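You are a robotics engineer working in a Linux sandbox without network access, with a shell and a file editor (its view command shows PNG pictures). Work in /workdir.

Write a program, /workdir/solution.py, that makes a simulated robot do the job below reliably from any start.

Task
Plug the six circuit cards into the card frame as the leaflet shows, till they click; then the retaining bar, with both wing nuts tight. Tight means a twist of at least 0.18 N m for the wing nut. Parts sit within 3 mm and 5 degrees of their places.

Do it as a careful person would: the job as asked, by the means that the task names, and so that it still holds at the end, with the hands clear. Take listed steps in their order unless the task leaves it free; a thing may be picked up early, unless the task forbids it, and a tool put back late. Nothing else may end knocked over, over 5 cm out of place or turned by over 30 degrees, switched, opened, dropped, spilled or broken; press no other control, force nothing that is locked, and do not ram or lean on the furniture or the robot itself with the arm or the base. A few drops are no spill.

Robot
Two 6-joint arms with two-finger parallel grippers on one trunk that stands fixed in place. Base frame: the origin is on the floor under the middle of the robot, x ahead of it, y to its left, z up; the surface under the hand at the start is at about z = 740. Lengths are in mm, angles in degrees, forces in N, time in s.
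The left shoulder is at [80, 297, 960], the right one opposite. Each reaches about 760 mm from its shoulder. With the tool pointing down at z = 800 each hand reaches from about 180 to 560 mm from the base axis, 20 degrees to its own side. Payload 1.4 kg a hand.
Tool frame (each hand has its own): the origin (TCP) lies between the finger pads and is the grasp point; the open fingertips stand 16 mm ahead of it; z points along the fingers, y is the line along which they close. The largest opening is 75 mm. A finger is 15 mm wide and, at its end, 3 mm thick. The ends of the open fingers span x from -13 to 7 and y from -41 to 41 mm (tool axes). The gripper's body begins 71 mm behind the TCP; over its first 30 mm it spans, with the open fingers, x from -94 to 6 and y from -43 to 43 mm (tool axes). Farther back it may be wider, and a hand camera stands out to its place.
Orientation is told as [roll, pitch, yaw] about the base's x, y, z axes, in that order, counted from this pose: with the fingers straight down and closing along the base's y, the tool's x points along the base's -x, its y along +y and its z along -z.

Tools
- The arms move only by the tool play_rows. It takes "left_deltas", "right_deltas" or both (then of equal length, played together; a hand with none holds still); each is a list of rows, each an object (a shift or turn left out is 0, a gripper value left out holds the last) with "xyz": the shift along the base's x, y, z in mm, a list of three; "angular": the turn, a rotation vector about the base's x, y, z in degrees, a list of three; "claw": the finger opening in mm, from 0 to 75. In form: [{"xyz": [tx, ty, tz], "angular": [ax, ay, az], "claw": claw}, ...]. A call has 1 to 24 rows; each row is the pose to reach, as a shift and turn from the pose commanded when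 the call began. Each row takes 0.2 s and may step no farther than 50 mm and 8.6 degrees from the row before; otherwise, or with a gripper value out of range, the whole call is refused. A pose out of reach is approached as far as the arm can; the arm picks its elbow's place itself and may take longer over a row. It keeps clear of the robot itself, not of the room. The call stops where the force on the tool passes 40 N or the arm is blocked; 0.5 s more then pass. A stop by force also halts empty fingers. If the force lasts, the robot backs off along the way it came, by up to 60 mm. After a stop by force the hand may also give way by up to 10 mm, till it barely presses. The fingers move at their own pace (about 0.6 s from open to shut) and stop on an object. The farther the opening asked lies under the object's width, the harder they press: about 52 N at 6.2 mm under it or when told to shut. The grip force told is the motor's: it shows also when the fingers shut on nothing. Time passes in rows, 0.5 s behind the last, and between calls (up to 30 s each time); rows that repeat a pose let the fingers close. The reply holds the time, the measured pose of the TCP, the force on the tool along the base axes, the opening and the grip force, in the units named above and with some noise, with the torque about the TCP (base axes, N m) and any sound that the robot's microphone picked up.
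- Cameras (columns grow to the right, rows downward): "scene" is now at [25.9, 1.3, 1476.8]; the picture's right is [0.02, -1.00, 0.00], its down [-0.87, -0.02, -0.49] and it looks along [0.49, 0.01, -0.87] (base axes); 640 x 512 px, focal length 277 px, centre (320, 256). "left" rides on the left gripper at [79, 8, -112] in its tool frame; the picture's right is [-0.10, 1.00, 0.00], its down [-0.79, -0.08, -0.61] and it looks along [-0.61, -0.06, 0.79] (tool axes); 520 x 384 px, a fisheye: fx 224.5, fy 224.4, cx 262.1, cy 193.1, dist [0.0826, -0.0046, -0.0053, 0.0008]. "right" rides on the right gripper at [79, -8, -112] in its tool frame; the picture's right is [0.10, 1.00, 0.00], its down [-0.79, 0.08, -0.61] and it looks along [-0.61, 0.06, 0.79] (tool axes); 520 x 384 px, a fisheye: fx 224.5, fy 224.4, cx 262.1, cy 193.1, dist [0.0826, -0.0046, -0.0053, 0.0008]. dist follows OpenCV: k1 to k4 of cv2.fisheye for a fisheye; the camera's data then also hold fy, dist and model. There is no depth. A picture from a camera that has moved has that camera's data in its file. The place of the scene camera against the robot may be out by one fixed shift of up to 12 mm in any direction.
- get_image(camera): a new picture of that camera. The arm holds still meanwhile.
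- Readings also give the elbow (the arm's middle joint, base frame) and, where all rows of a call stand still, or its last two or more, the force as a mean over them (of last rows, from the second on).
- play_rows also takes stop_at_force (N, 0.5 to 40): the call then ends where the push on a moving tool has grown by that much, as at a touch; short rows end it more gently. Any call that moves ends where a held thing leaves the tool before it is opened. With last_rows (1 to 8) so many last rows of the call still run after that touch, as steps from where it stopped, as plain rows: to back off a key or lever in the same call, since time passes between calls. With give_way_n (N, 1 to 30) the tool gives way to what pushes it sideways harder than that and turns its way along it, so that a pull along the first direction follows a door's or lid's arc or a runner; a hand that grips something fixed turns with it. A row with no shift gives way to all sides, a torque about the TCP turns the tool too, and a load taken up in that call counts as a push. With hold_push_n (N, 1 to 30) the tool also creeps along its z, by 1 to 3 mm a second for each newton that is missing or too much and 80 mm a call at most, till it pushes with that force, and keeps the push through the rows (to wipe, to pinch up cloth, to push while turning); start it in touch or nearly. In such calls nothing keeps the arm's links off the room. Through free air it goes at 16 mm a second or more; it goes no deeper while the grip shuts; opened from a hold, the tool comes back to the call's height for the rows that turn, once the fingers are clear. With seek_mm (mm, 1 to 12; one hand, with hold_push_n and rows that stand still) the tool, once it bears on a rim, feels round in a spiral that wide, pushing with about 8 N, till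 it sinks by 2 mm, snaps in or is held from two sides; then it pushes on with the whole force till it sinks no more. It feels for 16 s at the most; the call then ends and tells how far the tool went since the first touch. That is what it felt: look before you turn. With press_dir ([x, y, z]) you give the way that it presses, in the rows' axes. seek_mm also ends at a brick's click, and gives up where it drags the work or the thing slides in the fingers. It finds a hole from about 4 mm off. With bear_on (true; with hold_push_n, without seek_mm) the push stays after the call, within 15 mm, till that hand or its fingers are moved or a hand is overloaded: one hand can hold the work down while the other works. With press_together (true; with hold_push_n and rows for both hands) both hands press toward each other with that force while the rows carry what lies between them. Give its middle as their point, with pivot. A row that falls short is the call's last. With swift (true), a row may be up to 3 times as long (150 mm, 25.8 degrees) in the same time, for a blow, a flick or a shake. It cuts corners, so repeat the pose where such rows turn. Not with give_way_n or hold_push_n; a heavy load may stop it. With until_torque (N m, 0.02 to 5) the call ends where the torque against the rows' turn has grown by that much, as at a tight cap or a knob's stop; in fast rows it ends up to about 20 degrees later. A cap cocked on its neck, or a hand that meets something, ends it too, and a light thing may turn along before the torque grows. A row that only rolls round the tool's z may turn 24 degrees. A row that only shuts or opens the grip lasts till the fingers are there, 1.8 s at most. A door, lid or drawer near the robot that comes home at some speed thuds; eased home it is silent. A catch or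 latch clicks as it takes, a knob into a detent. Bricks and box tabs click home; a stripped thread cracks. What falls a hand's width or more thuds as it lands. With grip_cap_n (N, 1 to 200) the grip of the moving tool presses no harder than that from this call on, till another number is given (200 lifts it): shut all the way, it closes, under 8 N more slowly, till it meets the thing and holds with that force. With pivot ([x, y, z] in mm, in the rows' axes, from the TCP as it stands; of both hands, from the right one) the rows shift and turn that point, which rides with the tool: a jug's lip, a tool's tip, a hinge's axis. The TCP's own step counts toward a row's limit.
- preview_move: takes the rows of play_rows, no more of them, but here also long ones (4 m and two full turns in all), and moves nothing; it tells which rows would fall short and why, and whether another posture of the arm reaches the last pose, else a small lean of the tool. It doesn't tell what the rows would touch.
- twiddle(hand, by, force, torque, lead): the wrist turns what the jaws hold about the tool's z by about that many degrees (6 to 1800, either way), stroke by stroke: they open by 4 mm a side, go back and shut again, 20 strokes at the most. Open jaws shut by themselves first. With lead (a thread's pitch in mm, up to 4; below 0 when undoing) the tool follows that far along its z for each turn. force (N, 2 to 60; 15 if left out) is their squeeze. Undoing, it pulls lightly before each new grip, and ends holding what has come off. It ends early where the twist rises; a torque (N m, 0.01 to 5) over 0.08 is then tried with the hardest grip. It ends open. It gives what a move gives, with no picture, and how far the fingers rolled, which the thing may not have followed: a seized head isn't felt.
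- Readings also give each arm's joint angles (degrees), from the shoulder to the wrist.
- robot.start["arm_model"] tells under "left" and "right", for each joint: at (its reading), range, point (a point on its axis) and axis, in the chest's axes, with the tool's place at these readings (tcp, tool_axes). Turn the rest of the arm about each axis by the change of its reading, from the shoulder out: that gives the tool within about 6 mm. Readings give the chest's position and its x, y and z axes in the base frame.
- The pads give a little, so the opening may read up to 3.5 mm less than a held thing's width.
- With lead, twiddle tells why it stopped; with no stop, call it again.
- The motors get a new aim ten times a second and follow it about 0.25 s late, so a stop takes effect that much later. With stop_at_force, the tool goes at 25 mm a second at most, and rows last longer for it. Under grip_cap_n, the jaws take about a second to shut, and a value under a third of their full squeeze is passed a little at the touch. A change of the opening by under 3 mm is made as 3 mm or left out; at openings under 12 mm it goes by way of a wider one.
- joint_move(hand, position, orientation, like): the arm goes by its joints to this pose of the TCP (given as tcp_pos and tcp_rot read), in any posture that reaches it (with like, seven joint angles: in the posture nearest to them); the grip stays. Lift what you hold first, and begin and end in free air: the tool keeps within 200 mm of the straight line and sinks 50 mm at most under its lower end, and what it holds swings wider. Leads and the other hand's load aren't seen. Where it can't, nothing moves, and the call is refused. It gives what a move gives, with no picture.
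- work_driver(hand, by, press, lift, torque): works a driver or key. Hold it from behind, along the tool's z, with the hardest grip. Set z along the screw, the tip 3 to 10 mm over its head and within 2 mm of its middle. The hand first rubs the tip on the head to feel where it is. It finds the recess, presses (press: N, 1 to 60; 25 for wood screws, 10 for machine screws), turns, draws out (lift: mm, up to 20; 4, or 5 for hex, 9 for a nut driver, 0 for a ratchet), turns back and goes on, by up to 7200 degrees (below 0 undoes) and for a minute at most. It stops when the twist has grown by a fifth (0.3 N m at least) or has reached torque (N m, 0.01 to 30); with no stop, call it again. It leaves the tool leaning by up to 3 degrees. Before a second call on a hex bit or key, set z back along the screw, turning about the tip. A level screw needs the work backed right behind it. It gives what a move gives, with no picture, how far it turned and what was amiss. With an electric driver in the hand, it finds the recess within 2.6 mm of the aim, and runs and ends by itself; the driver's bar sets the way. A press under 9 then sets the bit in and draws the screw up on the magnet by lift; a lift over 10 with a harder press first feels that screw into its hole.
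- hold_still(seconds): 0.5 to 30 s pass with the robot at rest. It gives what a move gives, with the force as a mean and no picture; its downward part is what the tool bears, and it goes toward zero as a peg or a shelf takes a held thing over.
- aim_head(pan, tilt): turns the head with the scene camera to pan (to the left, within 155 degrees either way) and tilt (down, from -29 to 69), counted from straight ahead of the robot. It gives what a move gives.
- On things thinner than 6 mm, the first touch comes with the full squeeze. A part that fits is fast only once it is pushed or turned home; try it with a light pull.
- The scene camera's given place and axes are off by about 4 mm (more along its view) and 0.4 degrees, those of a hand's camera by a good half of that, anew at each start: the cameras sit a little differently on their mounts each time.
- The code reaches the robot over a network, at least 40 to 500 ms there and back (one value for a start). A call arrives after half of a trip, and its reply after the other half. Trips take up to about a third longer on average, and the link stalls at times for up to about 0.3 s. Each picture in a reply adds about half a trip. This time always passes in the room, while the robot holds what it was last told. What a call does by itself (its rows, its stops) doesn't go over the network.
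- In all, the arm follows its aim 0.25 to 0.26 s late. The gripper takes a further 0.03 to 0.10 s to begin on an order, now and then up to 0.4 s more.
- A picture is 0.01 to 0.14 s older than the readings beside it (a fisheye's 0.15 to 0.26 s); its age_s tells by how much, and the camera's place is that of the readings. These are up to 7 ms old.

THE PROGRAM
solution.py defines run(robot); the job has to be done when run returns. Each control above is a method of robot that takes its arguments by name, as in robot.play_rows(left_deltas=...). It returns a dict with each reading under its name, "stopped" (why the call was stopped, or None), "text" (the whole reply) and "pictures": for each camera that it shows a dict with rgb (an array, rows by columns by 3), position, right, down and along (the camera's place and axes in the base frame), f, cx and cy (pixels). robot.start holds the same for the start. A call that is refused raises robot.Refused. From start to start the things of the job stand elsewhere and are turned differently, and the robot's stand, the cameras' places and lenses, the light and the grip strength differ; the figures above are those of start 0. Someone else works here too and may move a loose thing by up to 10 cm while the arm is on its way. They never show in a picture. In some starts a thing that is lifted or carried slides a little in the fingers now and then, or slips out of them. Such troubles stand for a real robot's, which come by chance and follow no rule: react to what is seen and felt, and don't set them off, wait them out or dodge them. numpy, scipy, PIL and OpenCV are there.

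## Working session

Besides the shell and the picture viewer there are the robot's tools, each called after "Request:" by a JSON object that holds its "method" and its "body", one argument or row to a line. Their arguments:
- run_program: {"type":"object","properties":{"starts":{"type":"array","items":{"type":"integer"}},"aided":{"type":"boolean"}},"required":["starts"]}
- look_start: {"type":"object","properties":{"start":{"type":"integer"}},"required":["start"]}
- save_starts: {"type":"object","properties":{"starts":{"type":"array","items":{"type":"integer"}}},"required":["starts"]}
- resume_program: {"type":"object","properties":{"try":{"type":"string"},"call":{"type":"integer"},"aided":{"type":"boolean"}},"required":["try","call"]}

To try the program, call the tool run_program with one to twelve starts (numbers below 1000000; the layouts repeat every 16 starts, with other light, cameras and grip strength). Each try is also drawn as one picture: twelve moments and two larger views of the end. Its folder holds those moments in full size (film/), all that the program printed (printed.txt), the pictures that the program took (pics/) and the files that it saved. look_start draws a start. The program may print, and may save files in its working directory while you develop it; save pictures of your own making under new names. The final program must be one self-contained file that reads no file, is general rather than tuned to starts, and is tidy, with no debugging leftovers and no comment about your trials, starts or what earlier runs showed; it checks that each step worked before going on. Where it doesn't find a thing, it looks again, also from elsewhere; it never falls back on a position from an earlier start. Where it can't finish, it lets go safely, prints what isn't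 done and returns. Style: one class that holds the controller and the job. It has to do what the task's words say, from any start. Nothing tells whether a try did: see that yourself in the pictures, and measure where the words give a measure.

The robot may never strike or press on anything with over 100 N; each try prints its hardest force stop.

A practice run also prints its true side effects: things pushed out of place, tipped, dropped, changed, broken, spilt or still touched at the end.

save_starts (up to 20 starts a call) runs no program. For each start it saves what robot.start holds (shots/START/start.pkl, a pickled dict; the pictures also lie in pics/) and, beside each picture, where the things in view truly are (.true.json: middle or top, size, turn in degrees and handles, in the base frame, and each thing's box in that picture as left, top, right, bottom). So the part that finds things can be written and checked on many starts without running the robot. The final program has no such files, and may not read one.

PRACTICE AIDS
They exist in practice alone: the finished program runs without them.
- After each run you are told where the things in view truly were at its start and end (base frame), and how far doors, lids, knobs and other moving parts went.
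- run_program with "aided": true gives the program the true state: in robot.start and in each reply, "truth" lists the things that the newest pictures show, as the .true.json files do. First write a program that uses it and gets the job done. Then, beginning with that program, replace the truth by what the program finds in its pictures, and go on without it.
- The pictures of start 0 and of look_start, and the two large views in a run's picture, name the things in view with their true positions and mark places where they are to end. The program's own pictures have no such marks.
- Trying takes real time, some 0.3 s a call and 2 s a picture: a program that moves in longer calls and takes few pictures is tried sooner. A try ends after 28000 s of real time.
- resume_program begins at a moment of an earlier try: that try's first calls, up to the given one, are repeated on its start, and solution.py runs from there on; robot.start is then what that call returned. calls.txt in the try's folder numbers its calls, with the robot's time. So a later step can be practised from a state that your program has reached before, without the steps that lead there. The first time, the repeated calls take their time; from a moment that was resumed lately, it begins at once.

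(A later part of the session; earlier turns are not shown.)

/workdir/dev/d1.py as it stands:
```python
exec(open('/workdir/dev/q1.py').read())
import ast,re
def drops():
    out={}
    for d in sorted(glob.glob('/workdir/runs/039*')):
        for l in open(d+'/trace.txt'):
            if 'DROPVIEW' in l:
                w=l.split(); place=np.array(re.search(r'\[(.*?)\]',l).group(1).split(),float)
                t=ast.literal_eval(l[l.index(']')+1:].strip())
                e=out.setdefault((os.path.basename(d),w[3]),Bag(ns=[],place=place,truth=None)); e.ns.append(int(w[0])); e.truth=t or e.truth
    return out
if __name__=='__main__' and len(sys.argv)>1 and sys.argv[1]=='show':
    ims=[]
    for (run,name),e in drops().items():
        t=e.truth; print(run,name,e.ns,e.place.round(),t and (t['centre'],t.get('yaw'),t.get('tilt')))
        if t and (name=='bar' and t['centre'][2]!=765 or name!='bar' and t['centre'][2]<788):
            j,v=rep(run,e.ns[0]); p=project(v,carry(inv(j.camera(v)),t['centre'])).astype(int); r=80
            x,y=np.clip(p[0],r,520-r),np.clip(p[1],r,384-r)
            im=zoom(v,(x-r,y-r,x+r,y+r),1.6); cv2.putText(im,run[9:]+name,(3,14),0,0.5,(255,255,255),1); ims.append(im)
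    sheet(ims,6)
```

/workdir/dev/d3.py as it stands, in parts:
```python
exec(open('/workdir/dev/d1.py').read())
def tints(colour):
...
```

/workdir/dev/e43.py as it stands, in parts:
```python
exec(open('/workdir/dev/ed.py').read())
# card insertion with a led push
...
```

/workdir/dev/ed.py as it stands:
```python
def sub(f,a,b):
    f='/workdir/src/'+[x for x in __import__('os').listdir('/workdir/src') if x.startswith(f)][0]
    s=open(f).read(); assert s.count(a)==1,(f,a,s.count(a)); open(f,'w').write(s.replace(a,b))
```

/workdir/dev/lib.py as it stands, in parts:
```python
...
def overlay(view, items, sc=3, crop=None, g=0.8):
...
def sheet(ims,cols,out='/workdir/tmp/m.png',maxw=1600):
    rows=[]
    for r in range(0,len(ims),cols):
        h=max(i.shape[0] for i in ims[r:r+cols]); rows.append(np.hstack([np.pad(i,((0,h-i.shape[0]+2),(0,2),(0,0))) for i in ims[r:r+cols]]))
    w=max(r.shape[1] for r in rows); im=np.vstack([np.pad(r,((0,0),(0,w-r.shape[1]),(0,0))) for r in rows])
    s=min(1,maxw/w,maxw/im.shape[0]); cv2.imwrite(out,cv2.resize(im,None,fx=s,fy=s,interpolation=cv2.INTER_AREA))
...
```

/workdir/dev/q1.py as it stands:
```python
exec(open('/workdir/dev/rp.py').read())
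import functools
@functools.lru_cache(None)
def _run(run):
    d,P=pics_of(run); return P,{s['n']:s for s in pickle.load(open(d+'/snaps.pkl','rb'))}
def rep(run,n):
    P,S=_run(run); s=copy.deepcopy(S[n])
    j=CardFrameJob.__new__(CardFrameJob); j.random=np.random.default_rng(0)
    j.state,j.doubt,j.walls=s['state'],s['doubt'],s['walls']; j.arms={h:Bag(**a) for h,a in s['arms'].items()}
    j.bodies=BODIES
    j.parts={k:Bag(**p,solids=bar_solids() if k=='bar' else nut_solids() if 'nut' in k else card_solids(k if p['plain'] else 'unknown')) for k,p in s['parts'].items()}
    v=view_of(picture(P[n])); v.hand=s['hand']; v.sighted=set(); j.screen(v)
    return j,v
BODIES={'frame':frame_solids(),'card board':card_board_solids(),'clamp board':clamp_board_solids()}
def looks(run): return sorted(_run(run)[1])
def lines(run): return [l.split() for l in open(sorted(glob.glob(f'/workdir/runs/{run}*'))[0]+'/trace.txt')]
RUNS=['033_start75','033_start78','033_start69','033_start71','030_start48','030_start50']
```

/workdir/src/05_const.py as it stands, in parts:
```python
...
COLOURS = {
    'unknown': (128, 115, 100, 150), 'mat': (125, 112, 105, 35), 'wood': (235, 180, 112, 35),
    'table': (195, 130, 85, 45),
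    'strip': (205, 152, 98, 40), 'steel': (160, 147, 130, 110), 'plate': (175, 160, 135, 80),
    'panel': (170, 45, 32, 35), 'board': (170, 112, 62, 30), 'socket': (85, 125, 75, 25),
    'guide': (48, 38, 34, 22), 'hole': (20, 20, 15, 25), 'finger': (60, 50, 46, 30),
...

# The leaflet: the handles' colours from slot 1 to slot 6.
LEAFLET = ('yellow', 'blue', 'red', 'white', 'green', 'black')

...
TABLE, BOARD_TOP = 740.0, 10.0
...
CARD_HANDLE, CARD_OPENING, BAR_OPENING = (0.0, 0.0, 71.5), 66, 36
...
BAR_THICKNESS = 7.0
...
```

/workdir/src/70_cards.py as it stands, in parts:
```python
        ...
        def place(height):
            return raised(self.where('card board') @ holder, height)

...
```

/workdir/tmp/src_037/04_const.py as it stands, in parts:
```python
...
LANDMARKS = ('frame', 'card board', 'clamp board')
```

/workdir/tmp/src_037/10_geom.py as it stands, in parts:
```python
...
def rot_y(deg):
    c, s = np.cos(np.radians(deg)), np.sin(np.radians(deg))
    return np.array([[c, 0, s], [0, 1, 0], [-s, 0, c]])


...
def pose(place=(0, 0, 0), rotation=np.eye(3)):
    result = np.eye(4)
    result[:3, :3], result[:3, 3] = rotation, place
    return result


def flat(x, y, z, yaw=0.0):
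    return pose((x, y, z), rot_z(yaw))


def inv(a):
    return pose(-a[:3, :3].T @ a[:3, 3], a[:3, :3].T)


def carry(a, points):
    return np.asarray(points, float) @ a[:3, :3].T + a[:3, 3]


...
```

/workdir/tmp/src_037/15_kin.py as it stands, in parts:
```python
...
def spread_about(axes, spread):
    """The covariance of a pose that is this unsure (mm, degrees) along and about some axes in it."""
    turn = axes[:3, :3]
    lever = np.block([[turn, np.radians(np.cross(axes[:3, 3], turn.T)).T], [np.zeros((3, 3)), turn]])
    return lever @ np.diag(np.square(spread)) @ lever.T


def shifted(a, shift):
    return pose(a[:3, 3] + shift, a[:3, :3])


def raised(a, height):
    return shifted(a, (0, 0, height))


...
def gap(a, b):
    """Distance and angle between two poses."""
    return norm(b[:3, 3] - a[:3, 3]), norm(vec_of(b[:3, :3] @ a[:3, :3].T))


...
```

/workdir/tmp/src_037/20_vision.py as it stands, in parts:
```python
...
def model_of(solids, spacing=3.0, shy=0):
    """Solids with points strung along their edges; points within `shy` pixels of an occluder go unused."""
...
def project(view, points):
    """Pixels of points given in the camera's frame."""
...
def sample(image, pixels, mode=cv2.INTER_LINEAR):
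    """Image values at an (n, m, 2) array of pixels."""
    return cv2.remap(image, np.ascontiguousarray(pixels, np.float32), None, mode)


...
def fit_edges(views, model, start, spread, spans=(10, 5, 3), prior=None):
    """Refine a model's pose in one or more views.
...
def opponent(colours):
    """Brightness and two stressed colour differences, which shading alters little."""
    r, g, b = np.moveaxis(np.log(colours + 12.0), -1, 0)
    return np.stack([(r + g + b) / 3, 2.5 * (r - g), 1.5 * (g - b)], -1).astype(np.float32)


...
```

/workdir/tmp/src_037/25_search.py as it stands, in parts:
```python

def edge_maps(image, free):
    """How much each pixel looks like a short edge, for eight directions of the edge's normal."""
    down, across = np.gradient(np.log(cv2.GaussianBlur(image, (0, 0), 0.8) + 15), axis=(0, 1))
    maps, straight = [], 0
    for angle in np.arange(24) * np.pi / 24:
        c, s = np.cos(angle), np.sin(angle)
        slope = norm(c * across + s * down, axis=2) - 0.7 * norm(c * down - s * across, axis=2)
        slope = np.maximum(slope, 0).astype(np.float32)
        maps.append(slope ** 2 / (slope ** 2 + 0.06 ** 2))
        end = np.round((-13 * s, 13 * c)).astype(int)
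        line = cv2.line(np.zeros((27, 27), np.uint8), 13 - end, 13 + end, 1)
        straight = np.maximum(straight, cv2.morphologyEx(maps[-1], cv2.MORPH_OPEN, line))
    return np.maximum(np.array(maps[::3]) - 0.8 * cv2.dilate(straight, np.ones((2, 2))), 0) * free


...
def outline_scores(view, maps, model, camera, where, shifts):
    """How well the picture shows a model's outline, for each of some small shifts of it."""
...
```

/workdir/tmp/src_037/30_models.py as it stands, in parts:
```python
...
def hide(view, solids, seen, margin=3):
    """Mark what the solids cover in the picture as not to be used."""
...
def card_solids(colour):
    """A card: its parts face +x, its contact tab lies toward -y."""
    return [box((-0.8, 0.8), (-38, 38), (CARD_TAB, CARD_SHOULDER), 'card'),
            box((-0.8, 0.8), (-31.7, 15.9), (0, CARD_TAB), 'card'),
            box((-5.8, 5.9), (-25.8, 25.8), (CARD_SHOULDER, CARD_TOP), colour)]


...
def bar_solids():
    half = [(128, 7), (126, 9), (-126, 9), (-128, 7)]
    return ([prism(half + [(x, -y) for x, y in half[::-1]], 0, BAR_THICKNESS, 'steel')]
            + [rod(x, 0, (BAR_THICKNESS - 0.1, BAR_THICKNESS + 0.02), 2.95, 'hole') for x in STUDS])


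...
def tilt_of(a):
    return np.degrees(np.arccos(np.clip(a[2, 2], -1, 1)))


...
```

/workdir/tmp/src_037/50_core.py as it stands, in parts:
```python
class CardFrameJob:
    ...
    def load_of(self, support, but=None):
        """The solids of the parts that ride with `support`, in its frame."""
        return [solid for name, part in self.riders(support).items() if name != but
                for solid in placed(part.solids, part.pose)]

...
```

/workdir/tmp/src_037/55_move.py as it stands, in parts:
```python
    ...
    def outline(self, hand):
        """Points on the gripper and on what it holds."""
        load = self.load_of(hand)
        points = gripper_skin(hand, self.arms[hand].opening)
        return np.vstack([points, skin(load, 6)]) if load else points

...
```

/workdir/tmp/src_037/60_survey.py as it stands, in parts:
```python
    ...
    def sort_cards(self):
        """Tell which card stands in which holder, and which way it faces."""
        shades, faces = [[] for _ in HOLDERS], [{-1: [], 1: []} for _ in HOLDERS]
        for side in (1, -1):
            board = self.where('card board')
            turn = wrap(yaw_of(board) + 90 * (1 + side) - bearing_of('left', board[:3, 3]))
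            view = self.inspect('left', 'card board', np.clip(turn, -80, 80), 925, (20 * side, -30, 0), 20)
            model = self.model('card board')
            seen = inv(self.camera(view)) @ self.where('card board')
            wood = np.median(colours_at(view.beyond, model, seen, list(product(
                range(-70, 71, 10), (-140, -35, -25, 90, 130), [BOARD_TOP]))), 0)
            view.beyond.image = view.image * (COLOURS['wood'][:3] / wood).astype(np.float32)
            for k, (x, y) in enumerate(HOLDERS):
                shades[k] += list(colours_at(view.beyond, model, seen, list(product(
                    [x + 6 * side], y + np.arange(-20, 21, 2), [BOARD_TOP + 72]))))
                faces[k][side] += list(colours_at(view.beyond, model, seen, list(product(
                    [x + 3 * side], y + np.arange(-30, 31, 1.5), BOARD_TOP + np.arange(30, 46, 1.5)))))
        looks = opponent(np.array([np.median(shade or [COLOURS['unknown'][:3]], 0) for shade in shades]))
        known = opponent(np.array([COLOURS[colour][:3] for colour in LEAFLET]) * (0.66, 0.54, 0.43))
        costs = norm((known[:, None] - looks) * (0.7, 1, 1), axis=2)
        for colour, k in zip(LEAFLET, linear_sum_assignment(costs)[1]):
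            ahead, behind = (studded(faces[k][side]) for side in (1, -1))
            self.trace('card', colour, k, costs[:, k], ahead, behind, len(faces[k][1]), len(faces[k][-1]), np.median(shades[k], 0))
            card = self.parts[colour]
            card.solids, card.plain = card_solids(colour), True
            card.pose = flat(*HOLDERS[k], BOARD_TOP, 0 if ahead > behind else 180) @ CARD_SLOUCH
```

View /workdir/tmp/m.png

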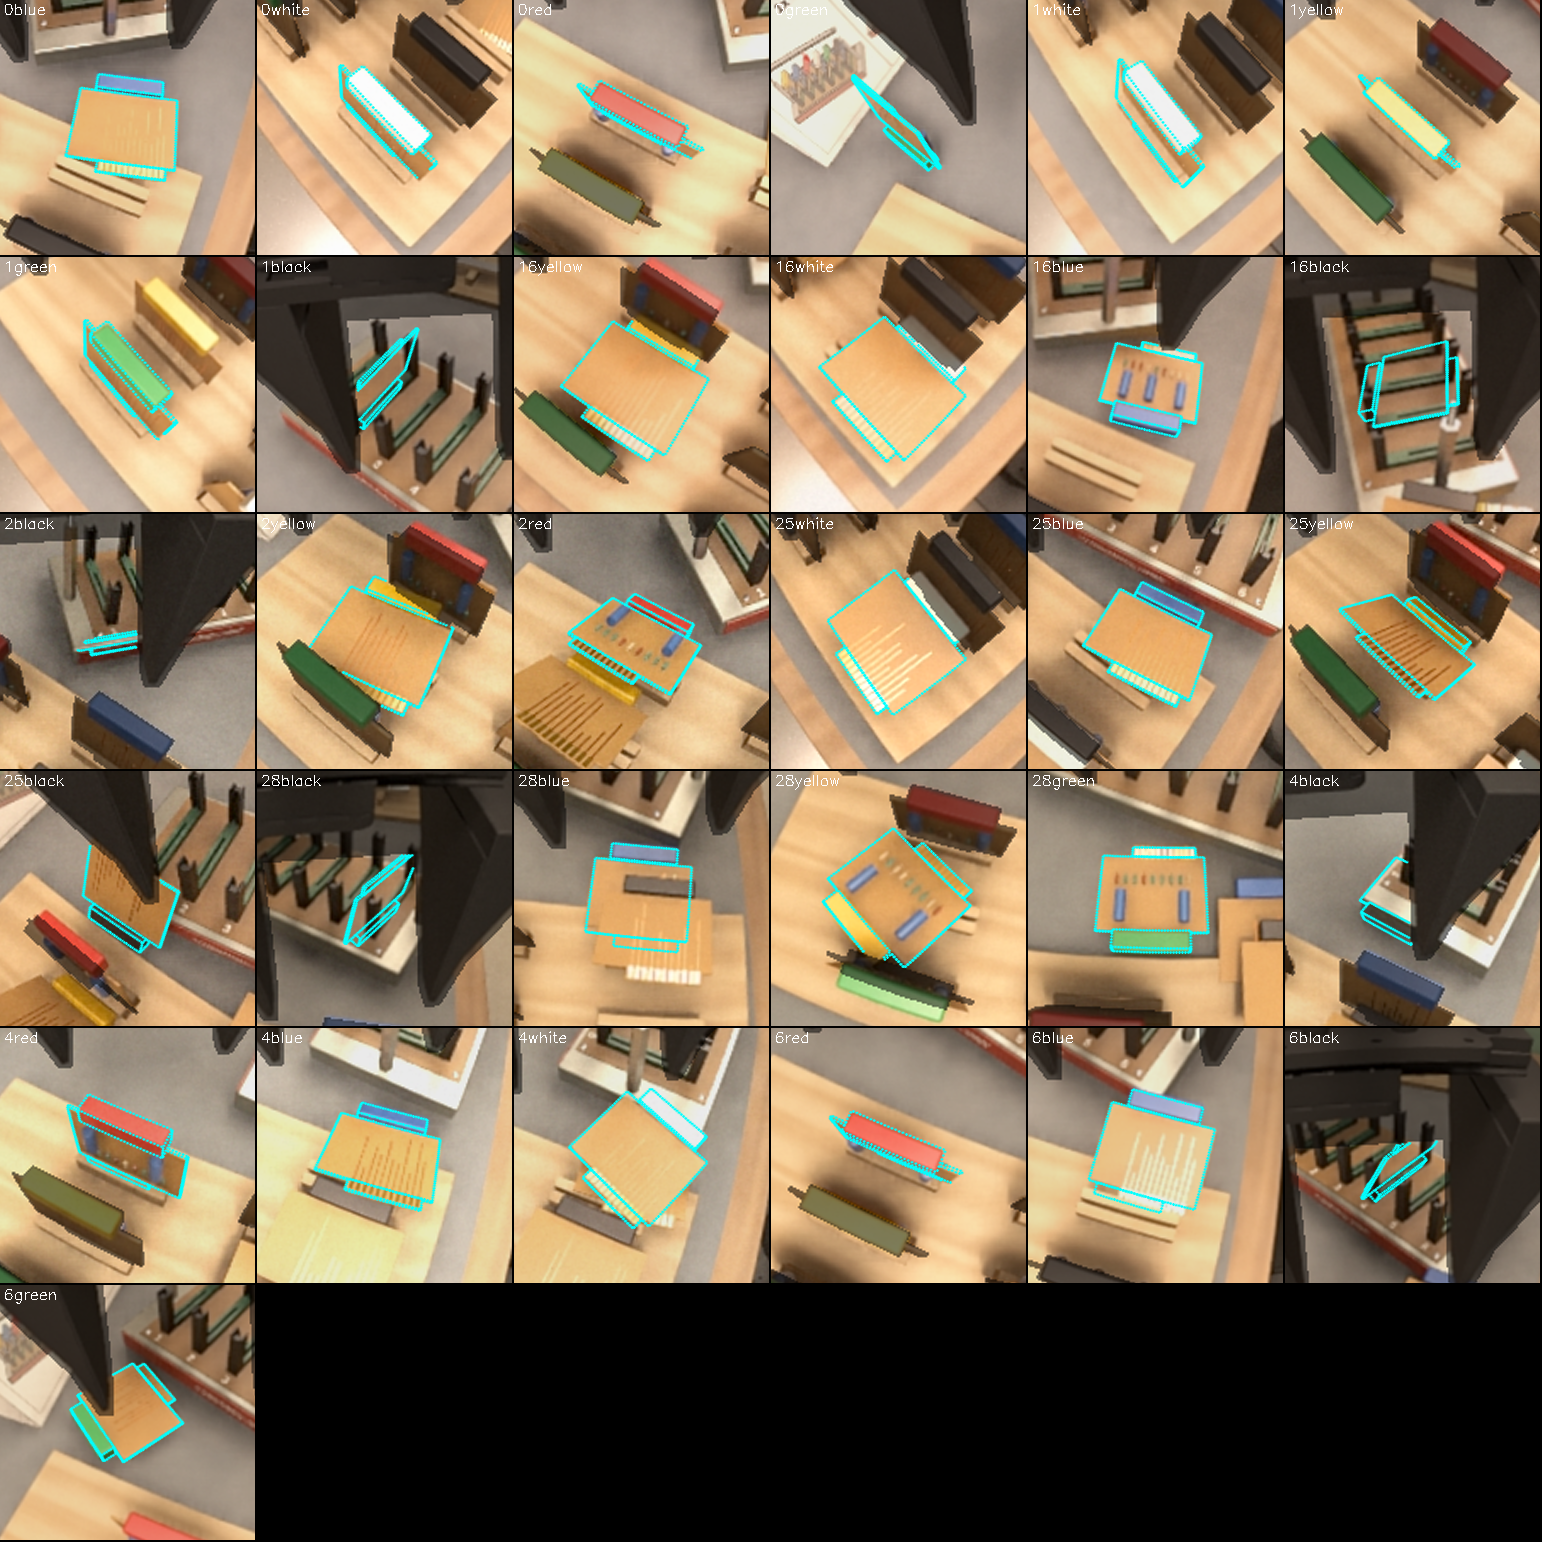

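```bash
cd /workdir && cat > src/27_fallen.py <<'E'

def tints(colour):
    """How a colour looks in shade, in light and in glare."""
    lit = np.array(COLOURS[colour][:3], float)
    return opponent(np.array([lit * SHADE, lit * np.sqrt(SHADE), lit, np.minimum(lit + 45, 255)]))


def likeness(view, colour):
    """For each pixel, how much more it looks like a colour than like the bench."""
    looks = opponent(view.image)[..., None, :]
    own, other = (norm(looks - np.vstack([tints(c) for c in colours]), axis=-1).min(-1)
                  for colours in ([colour], {'card', 'wood', 'mat'} - {colour}))
    return np.float32(view.free * other ** 2 / (own ** 2 + other ** 2 + 0.02))


def shown_at(views, maps, points):
    """What each view's map holds for an (n, m, 3) array of points."""
    return [sample(m, project(view, carry(inv(camera), points))) for (view, camera), m in zip(views, maps)]


def sweep(views, maps, centres, half, turn, respond):
    """Peaks of a filter that is run over level 2 mm grids at every turn, as (score, pose), best first."""
    ticks = np.arange(-half, half + 1, 2.0)
    grid, peaks = np.stack(np.broadcast_arrays(ticks[:, None], ticks[None, :], 0.0), -1), []
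    for centre, yaw in product(centres, range(0, 180, turn)):
        points = carry(flat(*centre, yaw), grid)
        score = np.mean([np.sqrt(np.maximum(respond(plan), 0)) for plan in shown_at(views, maps, points)], 0)
        best = (score == cv2.dilate(score, np.ones((9, 9)))) & (score > 0.25)
        peaks += [(value, flat(*point, yaw)) for value, point in zip(score[best].tolist(), points[best])]
    return sorted(peaks, key=lambda peak: -peak[0])


def best_fit(views, model, trials, spread, nudges):
    """The best fit from the leading ones among rated poses, as (rating, fit)."""
    starts, views = [], [(view, inv(camera)) for view, camera in views]
    for rating, where in sorted(trials, key=lambda trial: -trial[0]):
        if len(starts) < 8 and all(max(np.divide(gap(where, other), (8, 15))) > 1 for _, other in starts):
            starts.append((rating, where))
    fits = [(rating, fit_edges(views, model, where @ step, spread, (8, 4, 3)))
            for (rating, where), step in product(starts, nudges)]
    return max(fits, key=lambda fit: fit[0] + 2 * fit[1].quality, default=(0, None))


def fallen_card(views, colour, spot):
    """Make out a card near a spot, however it lies: by its handle, then by its board and its outline."""
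    def handle_like(plan):
        core, end = cv2.blur(plan, (23, 5)), cv2.blur(plan, (4, 5))
        return core - 0.7 * np.max([np.roll(core, s * 7, 0) for s in (-1, 1)]
                                   + [np.roll(end, s * 17, 1) for s in (-1, 1)], 0)

    own, body = ([likeness(view, c) for view, _ in views] for c in (colour, 'card'))
    handles = sweep(views, own, [spot + (0, 0, z) for z in range(6, 119, 7)], 140, 12, handle_like)[:1000]
    swings = [pose(rotation=rot_y(swing)) @ inv(pose(CARD_HANDLE)) for swing in range(0, 360, 12)]
    trials = [(score, handle @ swing) for (score, handle), swing in product(handles, swings)
              if (handle @ swing)[2, 3] > spot[2] - 6]
    if not trials:
        return 0, None
    inner = list(product([0], range(-32, 33, 16), range(14, 61, 15)))
    outer = list(product([0], (-44, 44), range(14, 61, 15))) + [(0, -33, 73), (0, 33, 73), (0, -9, -6)]
    shown = np.mean(shown_at(views, body, np.array([carry(where, inner + outer) for _, where in trials])), 0)
    ratings = shown[:, :20].mean(1) - 0.7 * shown[:, 20:].mean(1) + [score for score, _ in trials]
    model, shifts = model_of(card_solids(colour), 2.0), np.array(list(product((-3.0, 0.0, 3.0), repeat=3)))
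    maps, rated = [edge_maps(view.image, view.free, True) for view, _ in views], []
    for k in np.argsort(-ratings)[:400]:
        scores = np.mean([outline_scores(view, m, model, camera, trials[k][1], shifts)
                          for (view, camera), m in zip(views, maps)], 0)
        rated.append((ratings[k] + scores.max(), shifted(trials[k][1], shifts[scores.argmax()])))
    return best_fit(views, model, rated, spread_about(pose(CARD_HANDLE), [5, 5, 5, 10, 12, 10]),
                    [flat(0, 0, 0, flip) for flip in (0, 180)])


def fallen_bar(views, spot):
    """Make out the bar near a spot by its two long edges."""
    def bar_like(plan):
        line = cv2.blur(plan, (1, 127), borderType=cv2.BORDER_CONSTANT)
        return np.minimum(np.roll(line, 4, 1), np.roll(line, -5, 1)) - 0.5 * line

    maps = [edge_maps(view.image, view.free, True).max(0) for view, _ in views]
    tops = sweep(views, maps, [spot + (0, 0, z) for z in (7, 17, 29, 45, 62, 83, 100, 115)], 220, 3, bar_like)
    return best_fit(views, model_of(bar_solids(), 1.5), [(score, raised(top, -BAR_THICKNESS)) for score, top in tops[:200]],
                    [8, 5, 6, 10, 4, 3], [pose((x, 0, 0)) for x in (-24, -12, 0, 12, 24)])
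E
python3 - <<'E'
exec(open('/workdir/dev/ed.py').read())
sub('25_','''def edge_maps(image, free):
    """How much each pixel looks like a short edge, for eight directions of the edge's normal."""''','''def edge_maps(image, free, long=False):
    """How much each pixel looks like an edge, for eight directions of the edge's normal.

    Long straight edges count only if asked for, and then a pixel to either side as well.
    """''')
sub('25_','''    return np.maximum(np.array(maps[::3]) - 0.8''','''    if long:
        return np.array([cv2.dilate(m, np.ones((3, 3))) for m in maps[::3]]) * free
    return np.maximum(np.array(maps[::3]) - 0.8''')
sub('05_','''
# The leaflet''','''SHADE = (0.66, 0.54, 0.43)   # the same for an upright face, as shares of that

# The leaflet''')
sub('60_','* (0.66, 0.54, 0.43))','* SHADE)')
E
cat > dev/d4.py <<'E'
exec(open('/workdir/dev/d1.py').read())
def getviews(run,e,name):
    views=[]
    for n in e.ns[:2]:
        j,v=rep(run,n); cam=j.camera(v); bare=Bag(**{**vars(v.beyond),'free':v.beyond.free.copy()})
        for m in LANDMARKS: hide(bare,j.load_of(m)+([s for s in j.bodies[m] if s.edges] if m=='frame' and name in('black',) else []),inv(cam)@j.where(m),0)
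        views.append((bare,cam))
    return j,views
if sys.argv[1:2]==['h']:
  ims=[]
  for (run,name),e in drops().items():
    t=e.truth
    if name not in sys.argv[2:] or not t: continue
    j,views=getviews(run,e,name); t0=time.time(); spot=np.r_[e.place[:2],TABLE]
    s,f=fallen_bar(views,spot) if name=='bar' else fallen_card(views,name,spot)
    mid=(0,0,3.5) if name=='bar' else (0,0,39)
    print(run,name,t['tilt'],'s %.2f q %.2f n %d tilt %.0f'%(s,f.quality,f.count,tilt_of(f.pose)),(carry(f.pose,mid)-t['centre']).round(),'%.1f'%(time.time()-t0),flush=True)
    v,c=views[0]; p=project(v,carry(inv(c)@f.pose,mid)).astype(int); r=190 if name=='bar' else 75; x,y=np.clip(p[0],r,520-r),np.clip(p[1],r,384-r)
    im=overlay(v,[(model_of(bar_solids() if name=='bar' else card_solids(name),2.0),inv(c)@f.pose)],1.0 if name=='bar' else 1.7,(x-r,y-r,x+r,y+r)); cv2.putText(im,run[9:]+name,(3,14),0,0.5,(255,255,255),1); ims.append(im)
  sheet(ims,4)
E
python3 dev/d4.py h bar black white
```

```text
039_start0 white 4 s 1.61 q 0.82 n 359 tilt 3 [ 6. -2. -2.] 3.3
039_start0 bar 21 s 0.92 q 0.80 n 1071 tilt 3 [ 3. -3.  0.] 5.6
039_start1 white 2 s 1.55 q 0.67 n 445 tilt 1 [-2.  4. -1.] 3.6
039_start1 black 90 s 1.37 q 0.52 n 371 tilt 9 [310. 203. 731.] 3.5
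039_start1 bar 0 s 0.90 q 0.82 n 1074 tilt 9 [-4.  3.  2.] 5.6
039_start16 white 94 s 1.13 q 0.65 n 353 tilt 100 [ 5. -1.  4.] 3.3
039_start16 black 59 s 1.15 q 0.56 n 424 tilt 88 [ -8.  -4. -17.] 3.2
039_start16 bar 77 s 0.68 q 0.59 n 1065 tilt 30 [-30.  40. -29.] 5.7
039_start2 black 1 s 1.10 q 0.50 n 223 tilt 170 [112.  42.  -4.] 3.3
039_start2 bar 0 s 0.92 q 0.84 n 1041 tilt 5 [4. 5. 3.] 5.7
039_start25 white 76 s 1.25 q 0.78 n 384 tilt 74 [5. 5. 0.] 3.2
039_start25 black 152 s 1.56 q 0.78 n 285 tilt 153 [6. 6. 1.] 3.2
039_start25 bar 0 s 0.87 q 0.77 n 1072 tilt 7 [10.  8.  2.] 5.7
039_start28 black 9 s 1.13 q 0.44 n 263 tilt 145 [118.  53. -24.] 3.3
039_start28 bar 180 s 0.91 q 0.85 n 1057 tilt 8 [-14.  -5.   2.] 5.7
039_start4 black 94 s 1.04 q 0.73 n 411 tilt 99 [ 4. -6. -0.] 3.2
039_start4 white 89 s 1.40 q 0.75 n 460 tilt 81 [ 2. -5.  2.] 3.4
039_start4 bar 0 s 0.92 q 0.84 n 1156 tilt 1 [-5. -9.  2.] 5.6
039_start6 black 90 s 1.26 q 0.47 n 534 tilt 11 [167. -16.   9.] 3.5
039_start6 bar 0 s 0.93 q 0.84 n 1152 tilt 1 [ 9. -1.  1.] 5.9
```

View /workdir/tmp/m.png

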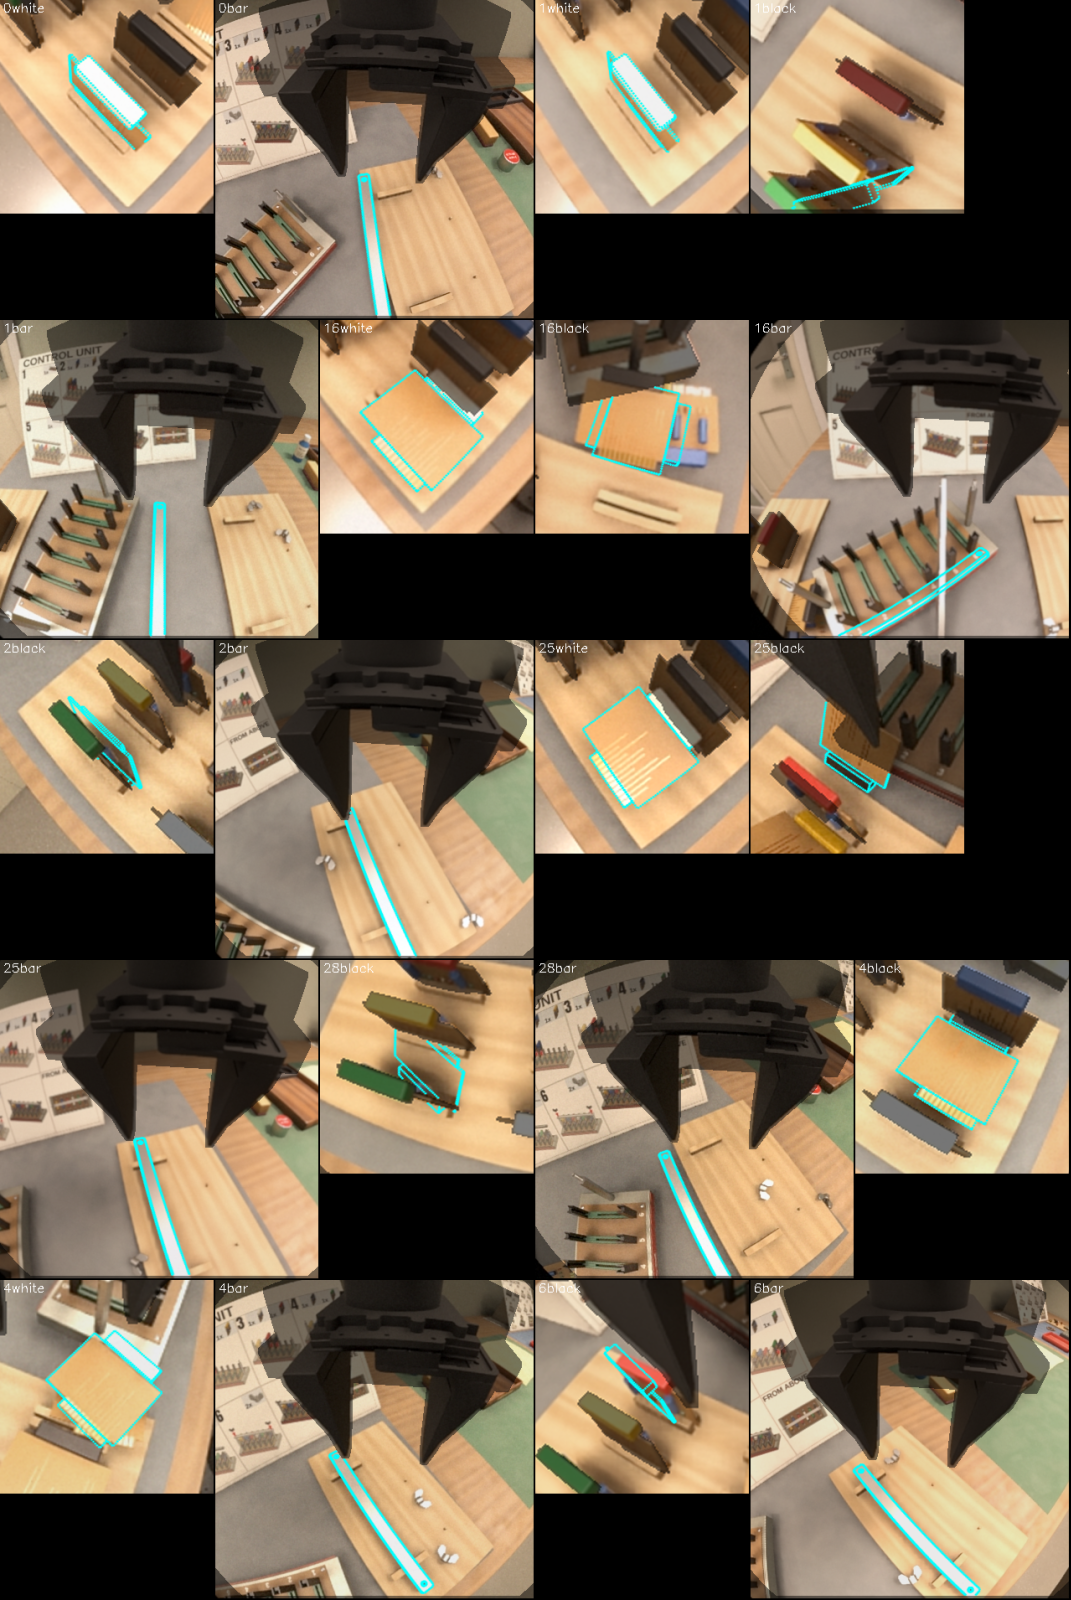

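```bash
cd /workdir && wc -l src/*.py dev/dbg.py && cat src/00_head.py src/04_const.py src/05_const.py src/10_geom.py src/15_kin.py
```

```text
    17 src/00_head.py
    20 src/04_const.py
    31 src/05_const.py
    63 src/10_geom.py
   119 src/15_kin.py
   319 src/20_vision.py
    77 src/25_search.py
    81 src/27_fallen.py
   157 src/30_models.py
    63 src/35_room.py
   226 src/50_core.py
   207 src/55_move.py
   126 src/60_survey.py
   138 src/65_hold.py
    78 src/70_cards.py
    39 src/72_bar.py
   176 src/74_nuts.py
   171 src/76_screw.py
    60 src/80_job.py
    57 dev/dbg.py
  2225 total
"""Plugs six circuit cards into the card frame, lays the retaining bar on and tightens the wing nuts.

The arms are soft and their readings are off, so every step is steered by fitting solid models
of the things to the hand cameras' pictures. Poses are 4 x 4 matrices in millimetres; angles
are in degrees.
"""
from functools import lru_cache
from itertools import product
from types import SimpleNamespace as Bag

import cv2
import numpy as np
from numpy.linalg import norm
from scipy.ndimage import median_filter
from scipy.optimize import linear_sum_assignment
from scipy.spatial.transform import Rotation

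# The robot.
SIDE = {'left': 1, 'right': -1}
DOWN = np.diag([-1.0, 1.0, -1.0])
FINGERTIP, WRIST = 15.1, (-44, 0, -166.3)
HAND_CORNERS = np.array([(x, s * y, z) for s in (-1, 1) for x, y, z in (
    (0, 37.5, 0), (0, 54, -52), (88, 2, -125), (-38, 45, -38), (-89, 53, -58))])
JOINT_LOW = np.array([-146.0, -86.0, 22.0, -86.0, 10.0, -116.0])
JOINT_HIGH = np.array([170.0, 116.0, 170.0, 86.0, 170.0, 116.0])
JOINT_STIFFNESS = np.array([80.0, 80.0, 80.0, 10.0, 10.0, 10.0])   # N m per radian
JOINT_FRICTION = np.array([0.29, 0.76, 0.43, 0.39, 0.45, 0.35])    # degrees that a joint trails
JOINT_DROOP = np.array([0.0, 0.12, 0.08, 0.0, 0.0, 0.0])
JOINT_BACKLASH = np.array([0.15, 0.0, 0.0, 0.0, 0.05, 0.05])
JOINT_SAG = np.array([0.0, 0.09, 0.16, 0.5, 0.1, 0.0])             # degrees per N m
JOINT_PLAY = np.array([0.15, 0.12, 0.15, 0.18, 0.18, 0.15])

# Where each arm's errors and each large thing's place lie in the filter's state.
STATE = {'left': np.arange(24), 'right': np.arange(24, 48), 'frame': np.arange(48, 51),
         'card board': np.arange(51, 54), 'clamp board': np.arange(54, 57)}
LANDMARKS = ('frame', 'card board', 'clamp board')

# Red, green, blue as a lit top face shows them, and how far off that may be.
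COLOURS = {
    'unknown': (128, 115, 100, 150), 'mat': (125, 112, 105, 35), 'wood': (235, 180, 112, 35),
    'table': (195, 130, 85, 45),
    'strip': (205, 152, 98, 40), 'steel': (160, 147, 130, 110), 'plate': (175, 160, 135, 80),
    'panel': (170, 45, 32, 35), 'board': (170, 112, 62, 30), 'socket': (85, 125, 75, 25),
    'guide': (48, 38, 34, 22), 'hole': (20, 20, 15, 25), 'finger': (60, 50, 46, 30),
    'card': (225, 148, 70, 35), 'yellow': (250, 200, 50, 35),
    'blue': (85, 115, 190, 30), 'red': (225, 55, 45, 35), 'white': (250, 240, 220, 35),
    'green': (65, 165, 70, 35), 'black': (70, 60, 58, 45)}
SHADE = (0.66, 0.54, 0.43)   # the same for an upright face, as shares of that

# The leaflet: the handles' colours from slot 1 to slot 6.
LEAFLET = ('yellow', 'blue', 'red', 'white', 'green', 'black')

# The things, each measured from the middle of its foot.
TABLE, BOARD_TOP = 740.0, 10.0
SLOTS = (-90.0, -54.0, -18.0, 18.0, 54.0, 90.0)
STUDS = (-118.0, 118.0)
SOCKET_TOP, GUIDE_TOP, POST_TOP, STUD_TOP = 38.7, 76.2, 109.9, 127.0
CARD_HOME, CARD_TAB, CARD_SHOULDER, CARD_TOP = 29.8, 8.0, 65.8, 77.8
CARD_HANDLE, CARD_OPENING, BAR_OPENING = (0.0, 0.0, 71.5), 66, 36
HOLDERS = tuple(product((50.0, 0.0, -50.0), (-90.0, 30.0)))
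BAR_THICKNESS = 7.0
NUT_MIDDLE, NUT_WINGS, NUT_OPENING = (0.0, 0.0, 9.0), (0.0, 0.0, 12.0), 46
HEADINGS = np.arange(0, 360, 10)
IMPOSSIBLE = 100.0   # the cost of a way that cannot be gone
BENCH_MIDDLE, FRAME_DRAW = (400.0, 0.0, TABLE), 30.0
TIGHT = 0.35   # N m over the twist of a nut that runs freely
NUTS = ('first wing nut', 'second wing nut')
NUT_LOOSE, NUT_SEAT, PITCH = STUD_TOP - 5.3, POST_TOP + BAR_THICKNESS, 0.8
# ------------------------------------------------------------------ poses

def rot_x(deg):
    c, s = np.cos(np.radians(deg)), np.sin(np.radians(deg))
    return np.array([[1, 0, 0], [0, c, -s], [0, s, c]])


def rot_y(deg):
    c, s = np.cos(np.radians(deg)), np.sin(np.radians(deg))
    return np.array([[c, 0, s], [0, 1, 0], [-s, 0, c]])


def rot_z(deg):
    c, s = np.cos(np.radians(deg)), np.sin(np.radians(deg))
    return np.array([[c, -s, 0], [s, c, 0], [0, 0, 1]])


def rot_vec(degrees):
    return cv2.Rodrigues(np.radians(np.asarray(degrees, float)))[0]


def vec_of(rotation):
    return Rotation.from_matrix(rotation).as_rotvec(degrees=True)


def pose(place=(0, 0, 0), rotation=np.eye(3)):
    result = np.eye(4)
    result[:3, :3], result[:3, 3] = rotation, place
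    return result


def flat(x, y, z, yaw=0.0):
    return pose((x, y, z), rot_z(yaw))


def inv(a):
    return pose(-a[:3, :3].T @ a[:3, 3], a[:3, :3].T)


def carry(a, points):
    return np.asarray(points, float) @ a[:3, :3].T + a[:3, 3]


def nudge(step):
    """The pose for a shift (mm) and a rotation vector (degrees)."""
    return pose(step[:3], rot_vec(step[3:]))


def step_of(a):
    return np.r_[a[:3, 3], vec_of(a[:3, :3])]


def yaw_of(a):
    return np.degrees(np.arctan2(a[1, 0] - a[0, 1], a[0, 0] + a[1, 1]))


def wrap(deg, period=360.0):
    return (deg + period / 2) % period - period / 2


def unit(v):
    return v / np.maximum(norm(v, axis=-1, keepdims=True), 1e-9)


# ------------------------------------------------------------------ the arms

def arm_pose(hand, joints):
    """The tool's pose for the six joint angles."""
    s = SIDE[hand]
    base, shoulder, elbow, pitch, swing, roll = joints
    turn = rot_z(-s * base)
    place = np.array([60.0, 300.0 * s, 960.0]) + turn @ (20, 0, 0)
    for joint, link in ((rot_y(shoulder), (0, 0, 264)), (rot_y(elbow - 90), (245, 0, 60)),
                        (rot_y(pitch - 90), (0, 0, -74)),
                        (rot_x(s * (swing - 90)) @ rot_z(s * roll), WRIST)):
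        turn = turn @ joint
        place = place + turn @ link
    return pose(place, turn @ DOWN)


def arm_joints(hand, tool):
    """The joint angles for a tool pose, elbow up; beyond reach the arm comes out straight."""
    s = SIDE[hand]
    wrist = carry(tool, WRIST) - (60, 300 * s, 960)
    bearing = np.degrees(np.arctan2(wrist[1], wrist[0]))
    m = rot_z(-bearing) @ tool[:3, :3] @ DOWN
    lean = np.arctan2(m[0, 2], m[2, 2])
    out = np.hypot(wrist[0], wrist[1]) - 20 + 74 * np.sin(lean)
    up = wrist[2] + 74 * np.cos(lean)
    upper, fore = 264.0, np.hypot(245, 60)
    fold = np.arccos(np.clip((out ** 2 + up ** 2 - upper ** 2 - fore ** 2) / (2 * upper * fore), -1, 1))
    shoulder = np.arctan2(out, up) - np.arctan2(fore * np.sin(fold), upper + fore * np.cos(fold))
    elbow = fold + np.arctan2(60, 245)
    joints = np.degrees([0, shoulder, elbow, lean + np.pi - shoulder - elbow,
                         np.pi / 2 - s * np.arcsin(np.clip(m[1, 2], -1, 1)),
                         s * np.arctan2(m[1, 0], m[1, 1])])
    joints[0] = -s * bearing
    return joints


def room_left(hand, tool):
    """Degrees to the nearest joint limit, or their worth to the trunk; below zero is out of reach."""
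    joints = arm_joints(hand, tool)
    x, y, z = carry(tool, HAND_CORNERS).T
    trunk = np.minimum(np.max([x - 175, z - 880, np.abs(y) - 443], 0), np.hypot(x - 54, np.abs(y) - 300) - 84)
    return min((joints - JOINT_LOW).min(), (JOINT_HIGH - joints).min(), trunk.min() / 2)


def arm_jacobian(hand, joints):
    """Shift (mm) and turn (degrees) of the tool, in base axes, per degree of each joint."""
    here = arm_pose(hand, joints)
    moved = [arm_pose(hand, joints + 0.01 * axis) for axis in np.eye(6)]
    return np.array([np.r_[m[:3, 3] - here[:3, 3], vec_of(m[:3, :3] @ here[:3, :3].T)]
                     for m in moved]).T / 0.01


def aim(place, yaw, lean=0.0):
    """A tool pose: fingers down, leaning forward by `lean`, then turned to `yaw`."""
    return pose(place, rot_z(yaw) @ rot_y(-lean) @ DOWN)



def weight_torques(hand, joints):
    """Roughly what the arm's own weight asks of each joint, in N m."""
    def energy(angles):
        elbow = rot_y(angles[1]) @ (0, 0, 264)
        wrist = elbow + rot_y(angles[1] + angles[2] - 90) @ (245, 0, 60)
        gripper = carry(arm_pose(hand, angles), (-35, 0, -110))
        return 9.81e-3 * (1.2 * elbow[2] + 0.95 * wrist[2] + 0.95 * gripper[2])

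    here = energy(joints)
    return np.array([here - energy(joints + 0.01 * axis) for axis in np.eye(6)]) / np.radians(0.01)


def yielding(hand, joints, force):
    """How far the joints' aims must lead for the tool to exert a force (N, base axes)."""
    lever = np.degrees(arm_jacobian(hand, joints)[:3]) / 1000
    return np.degrees(lever.T @ force / JOINT_STIFFNESS)


def spread_about(axes, spread):
    """The covariance of a pose that is this unsure (mm, degrees) along and about some axes in it."""
    turn = axes[:3, :3]
    lever = np.block([[turn, np.radians(np.cross(axes[:3, 3], turn.T)).T], [np.zeros((3, 3)), turn]])
    return lever @ np.diag(np.square(spread)) @ lever.T


def shifted(a, shift):
    return pose(a[:3, 3] + shift, a[:3, :3])


def raised(a, height):
    return shifted(a, (0, 0, height))


def turned(a, degrees, pivot):
    """A pose turned by a rotation vector about a point."""
    return pose(pivot) @ pose(rotation=rot_vec(degrees)) @ pose(-np.asarray(pivot)) @ a


def between(a, b, share):
    turn = rot_vec(share * vec_of(b[:3, :3] @ a[:3, :3].T))
    return pose(a[:3, 3] + share * (b[:3, 3] - a[:3, 3]), turn @ a[:3, :3])


def gap(a, b):
    """Distance and angle between two poses."""
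    return norm(b[:3, 3] - a[:3, 3]), norm(vec_of(b[:3, :3] @ a[:3, :3].T))


def parking(hand):
    """A pose out of the other arm's way and out of the head camera's view of the bench."""
    return aim((200, 480 * SIDE[hand], 1000), 40 * SIDE[hand])


def bearing_of(hand, place):
    return np.degrees(np.arctan2(place[1] - 300 * SIDE[hand], place[0] - 60))


def range_of(hand, place):
    return np.hypot(place[..., 0] - 60, place[..., 1] - 300 * SIDE[hand])
```

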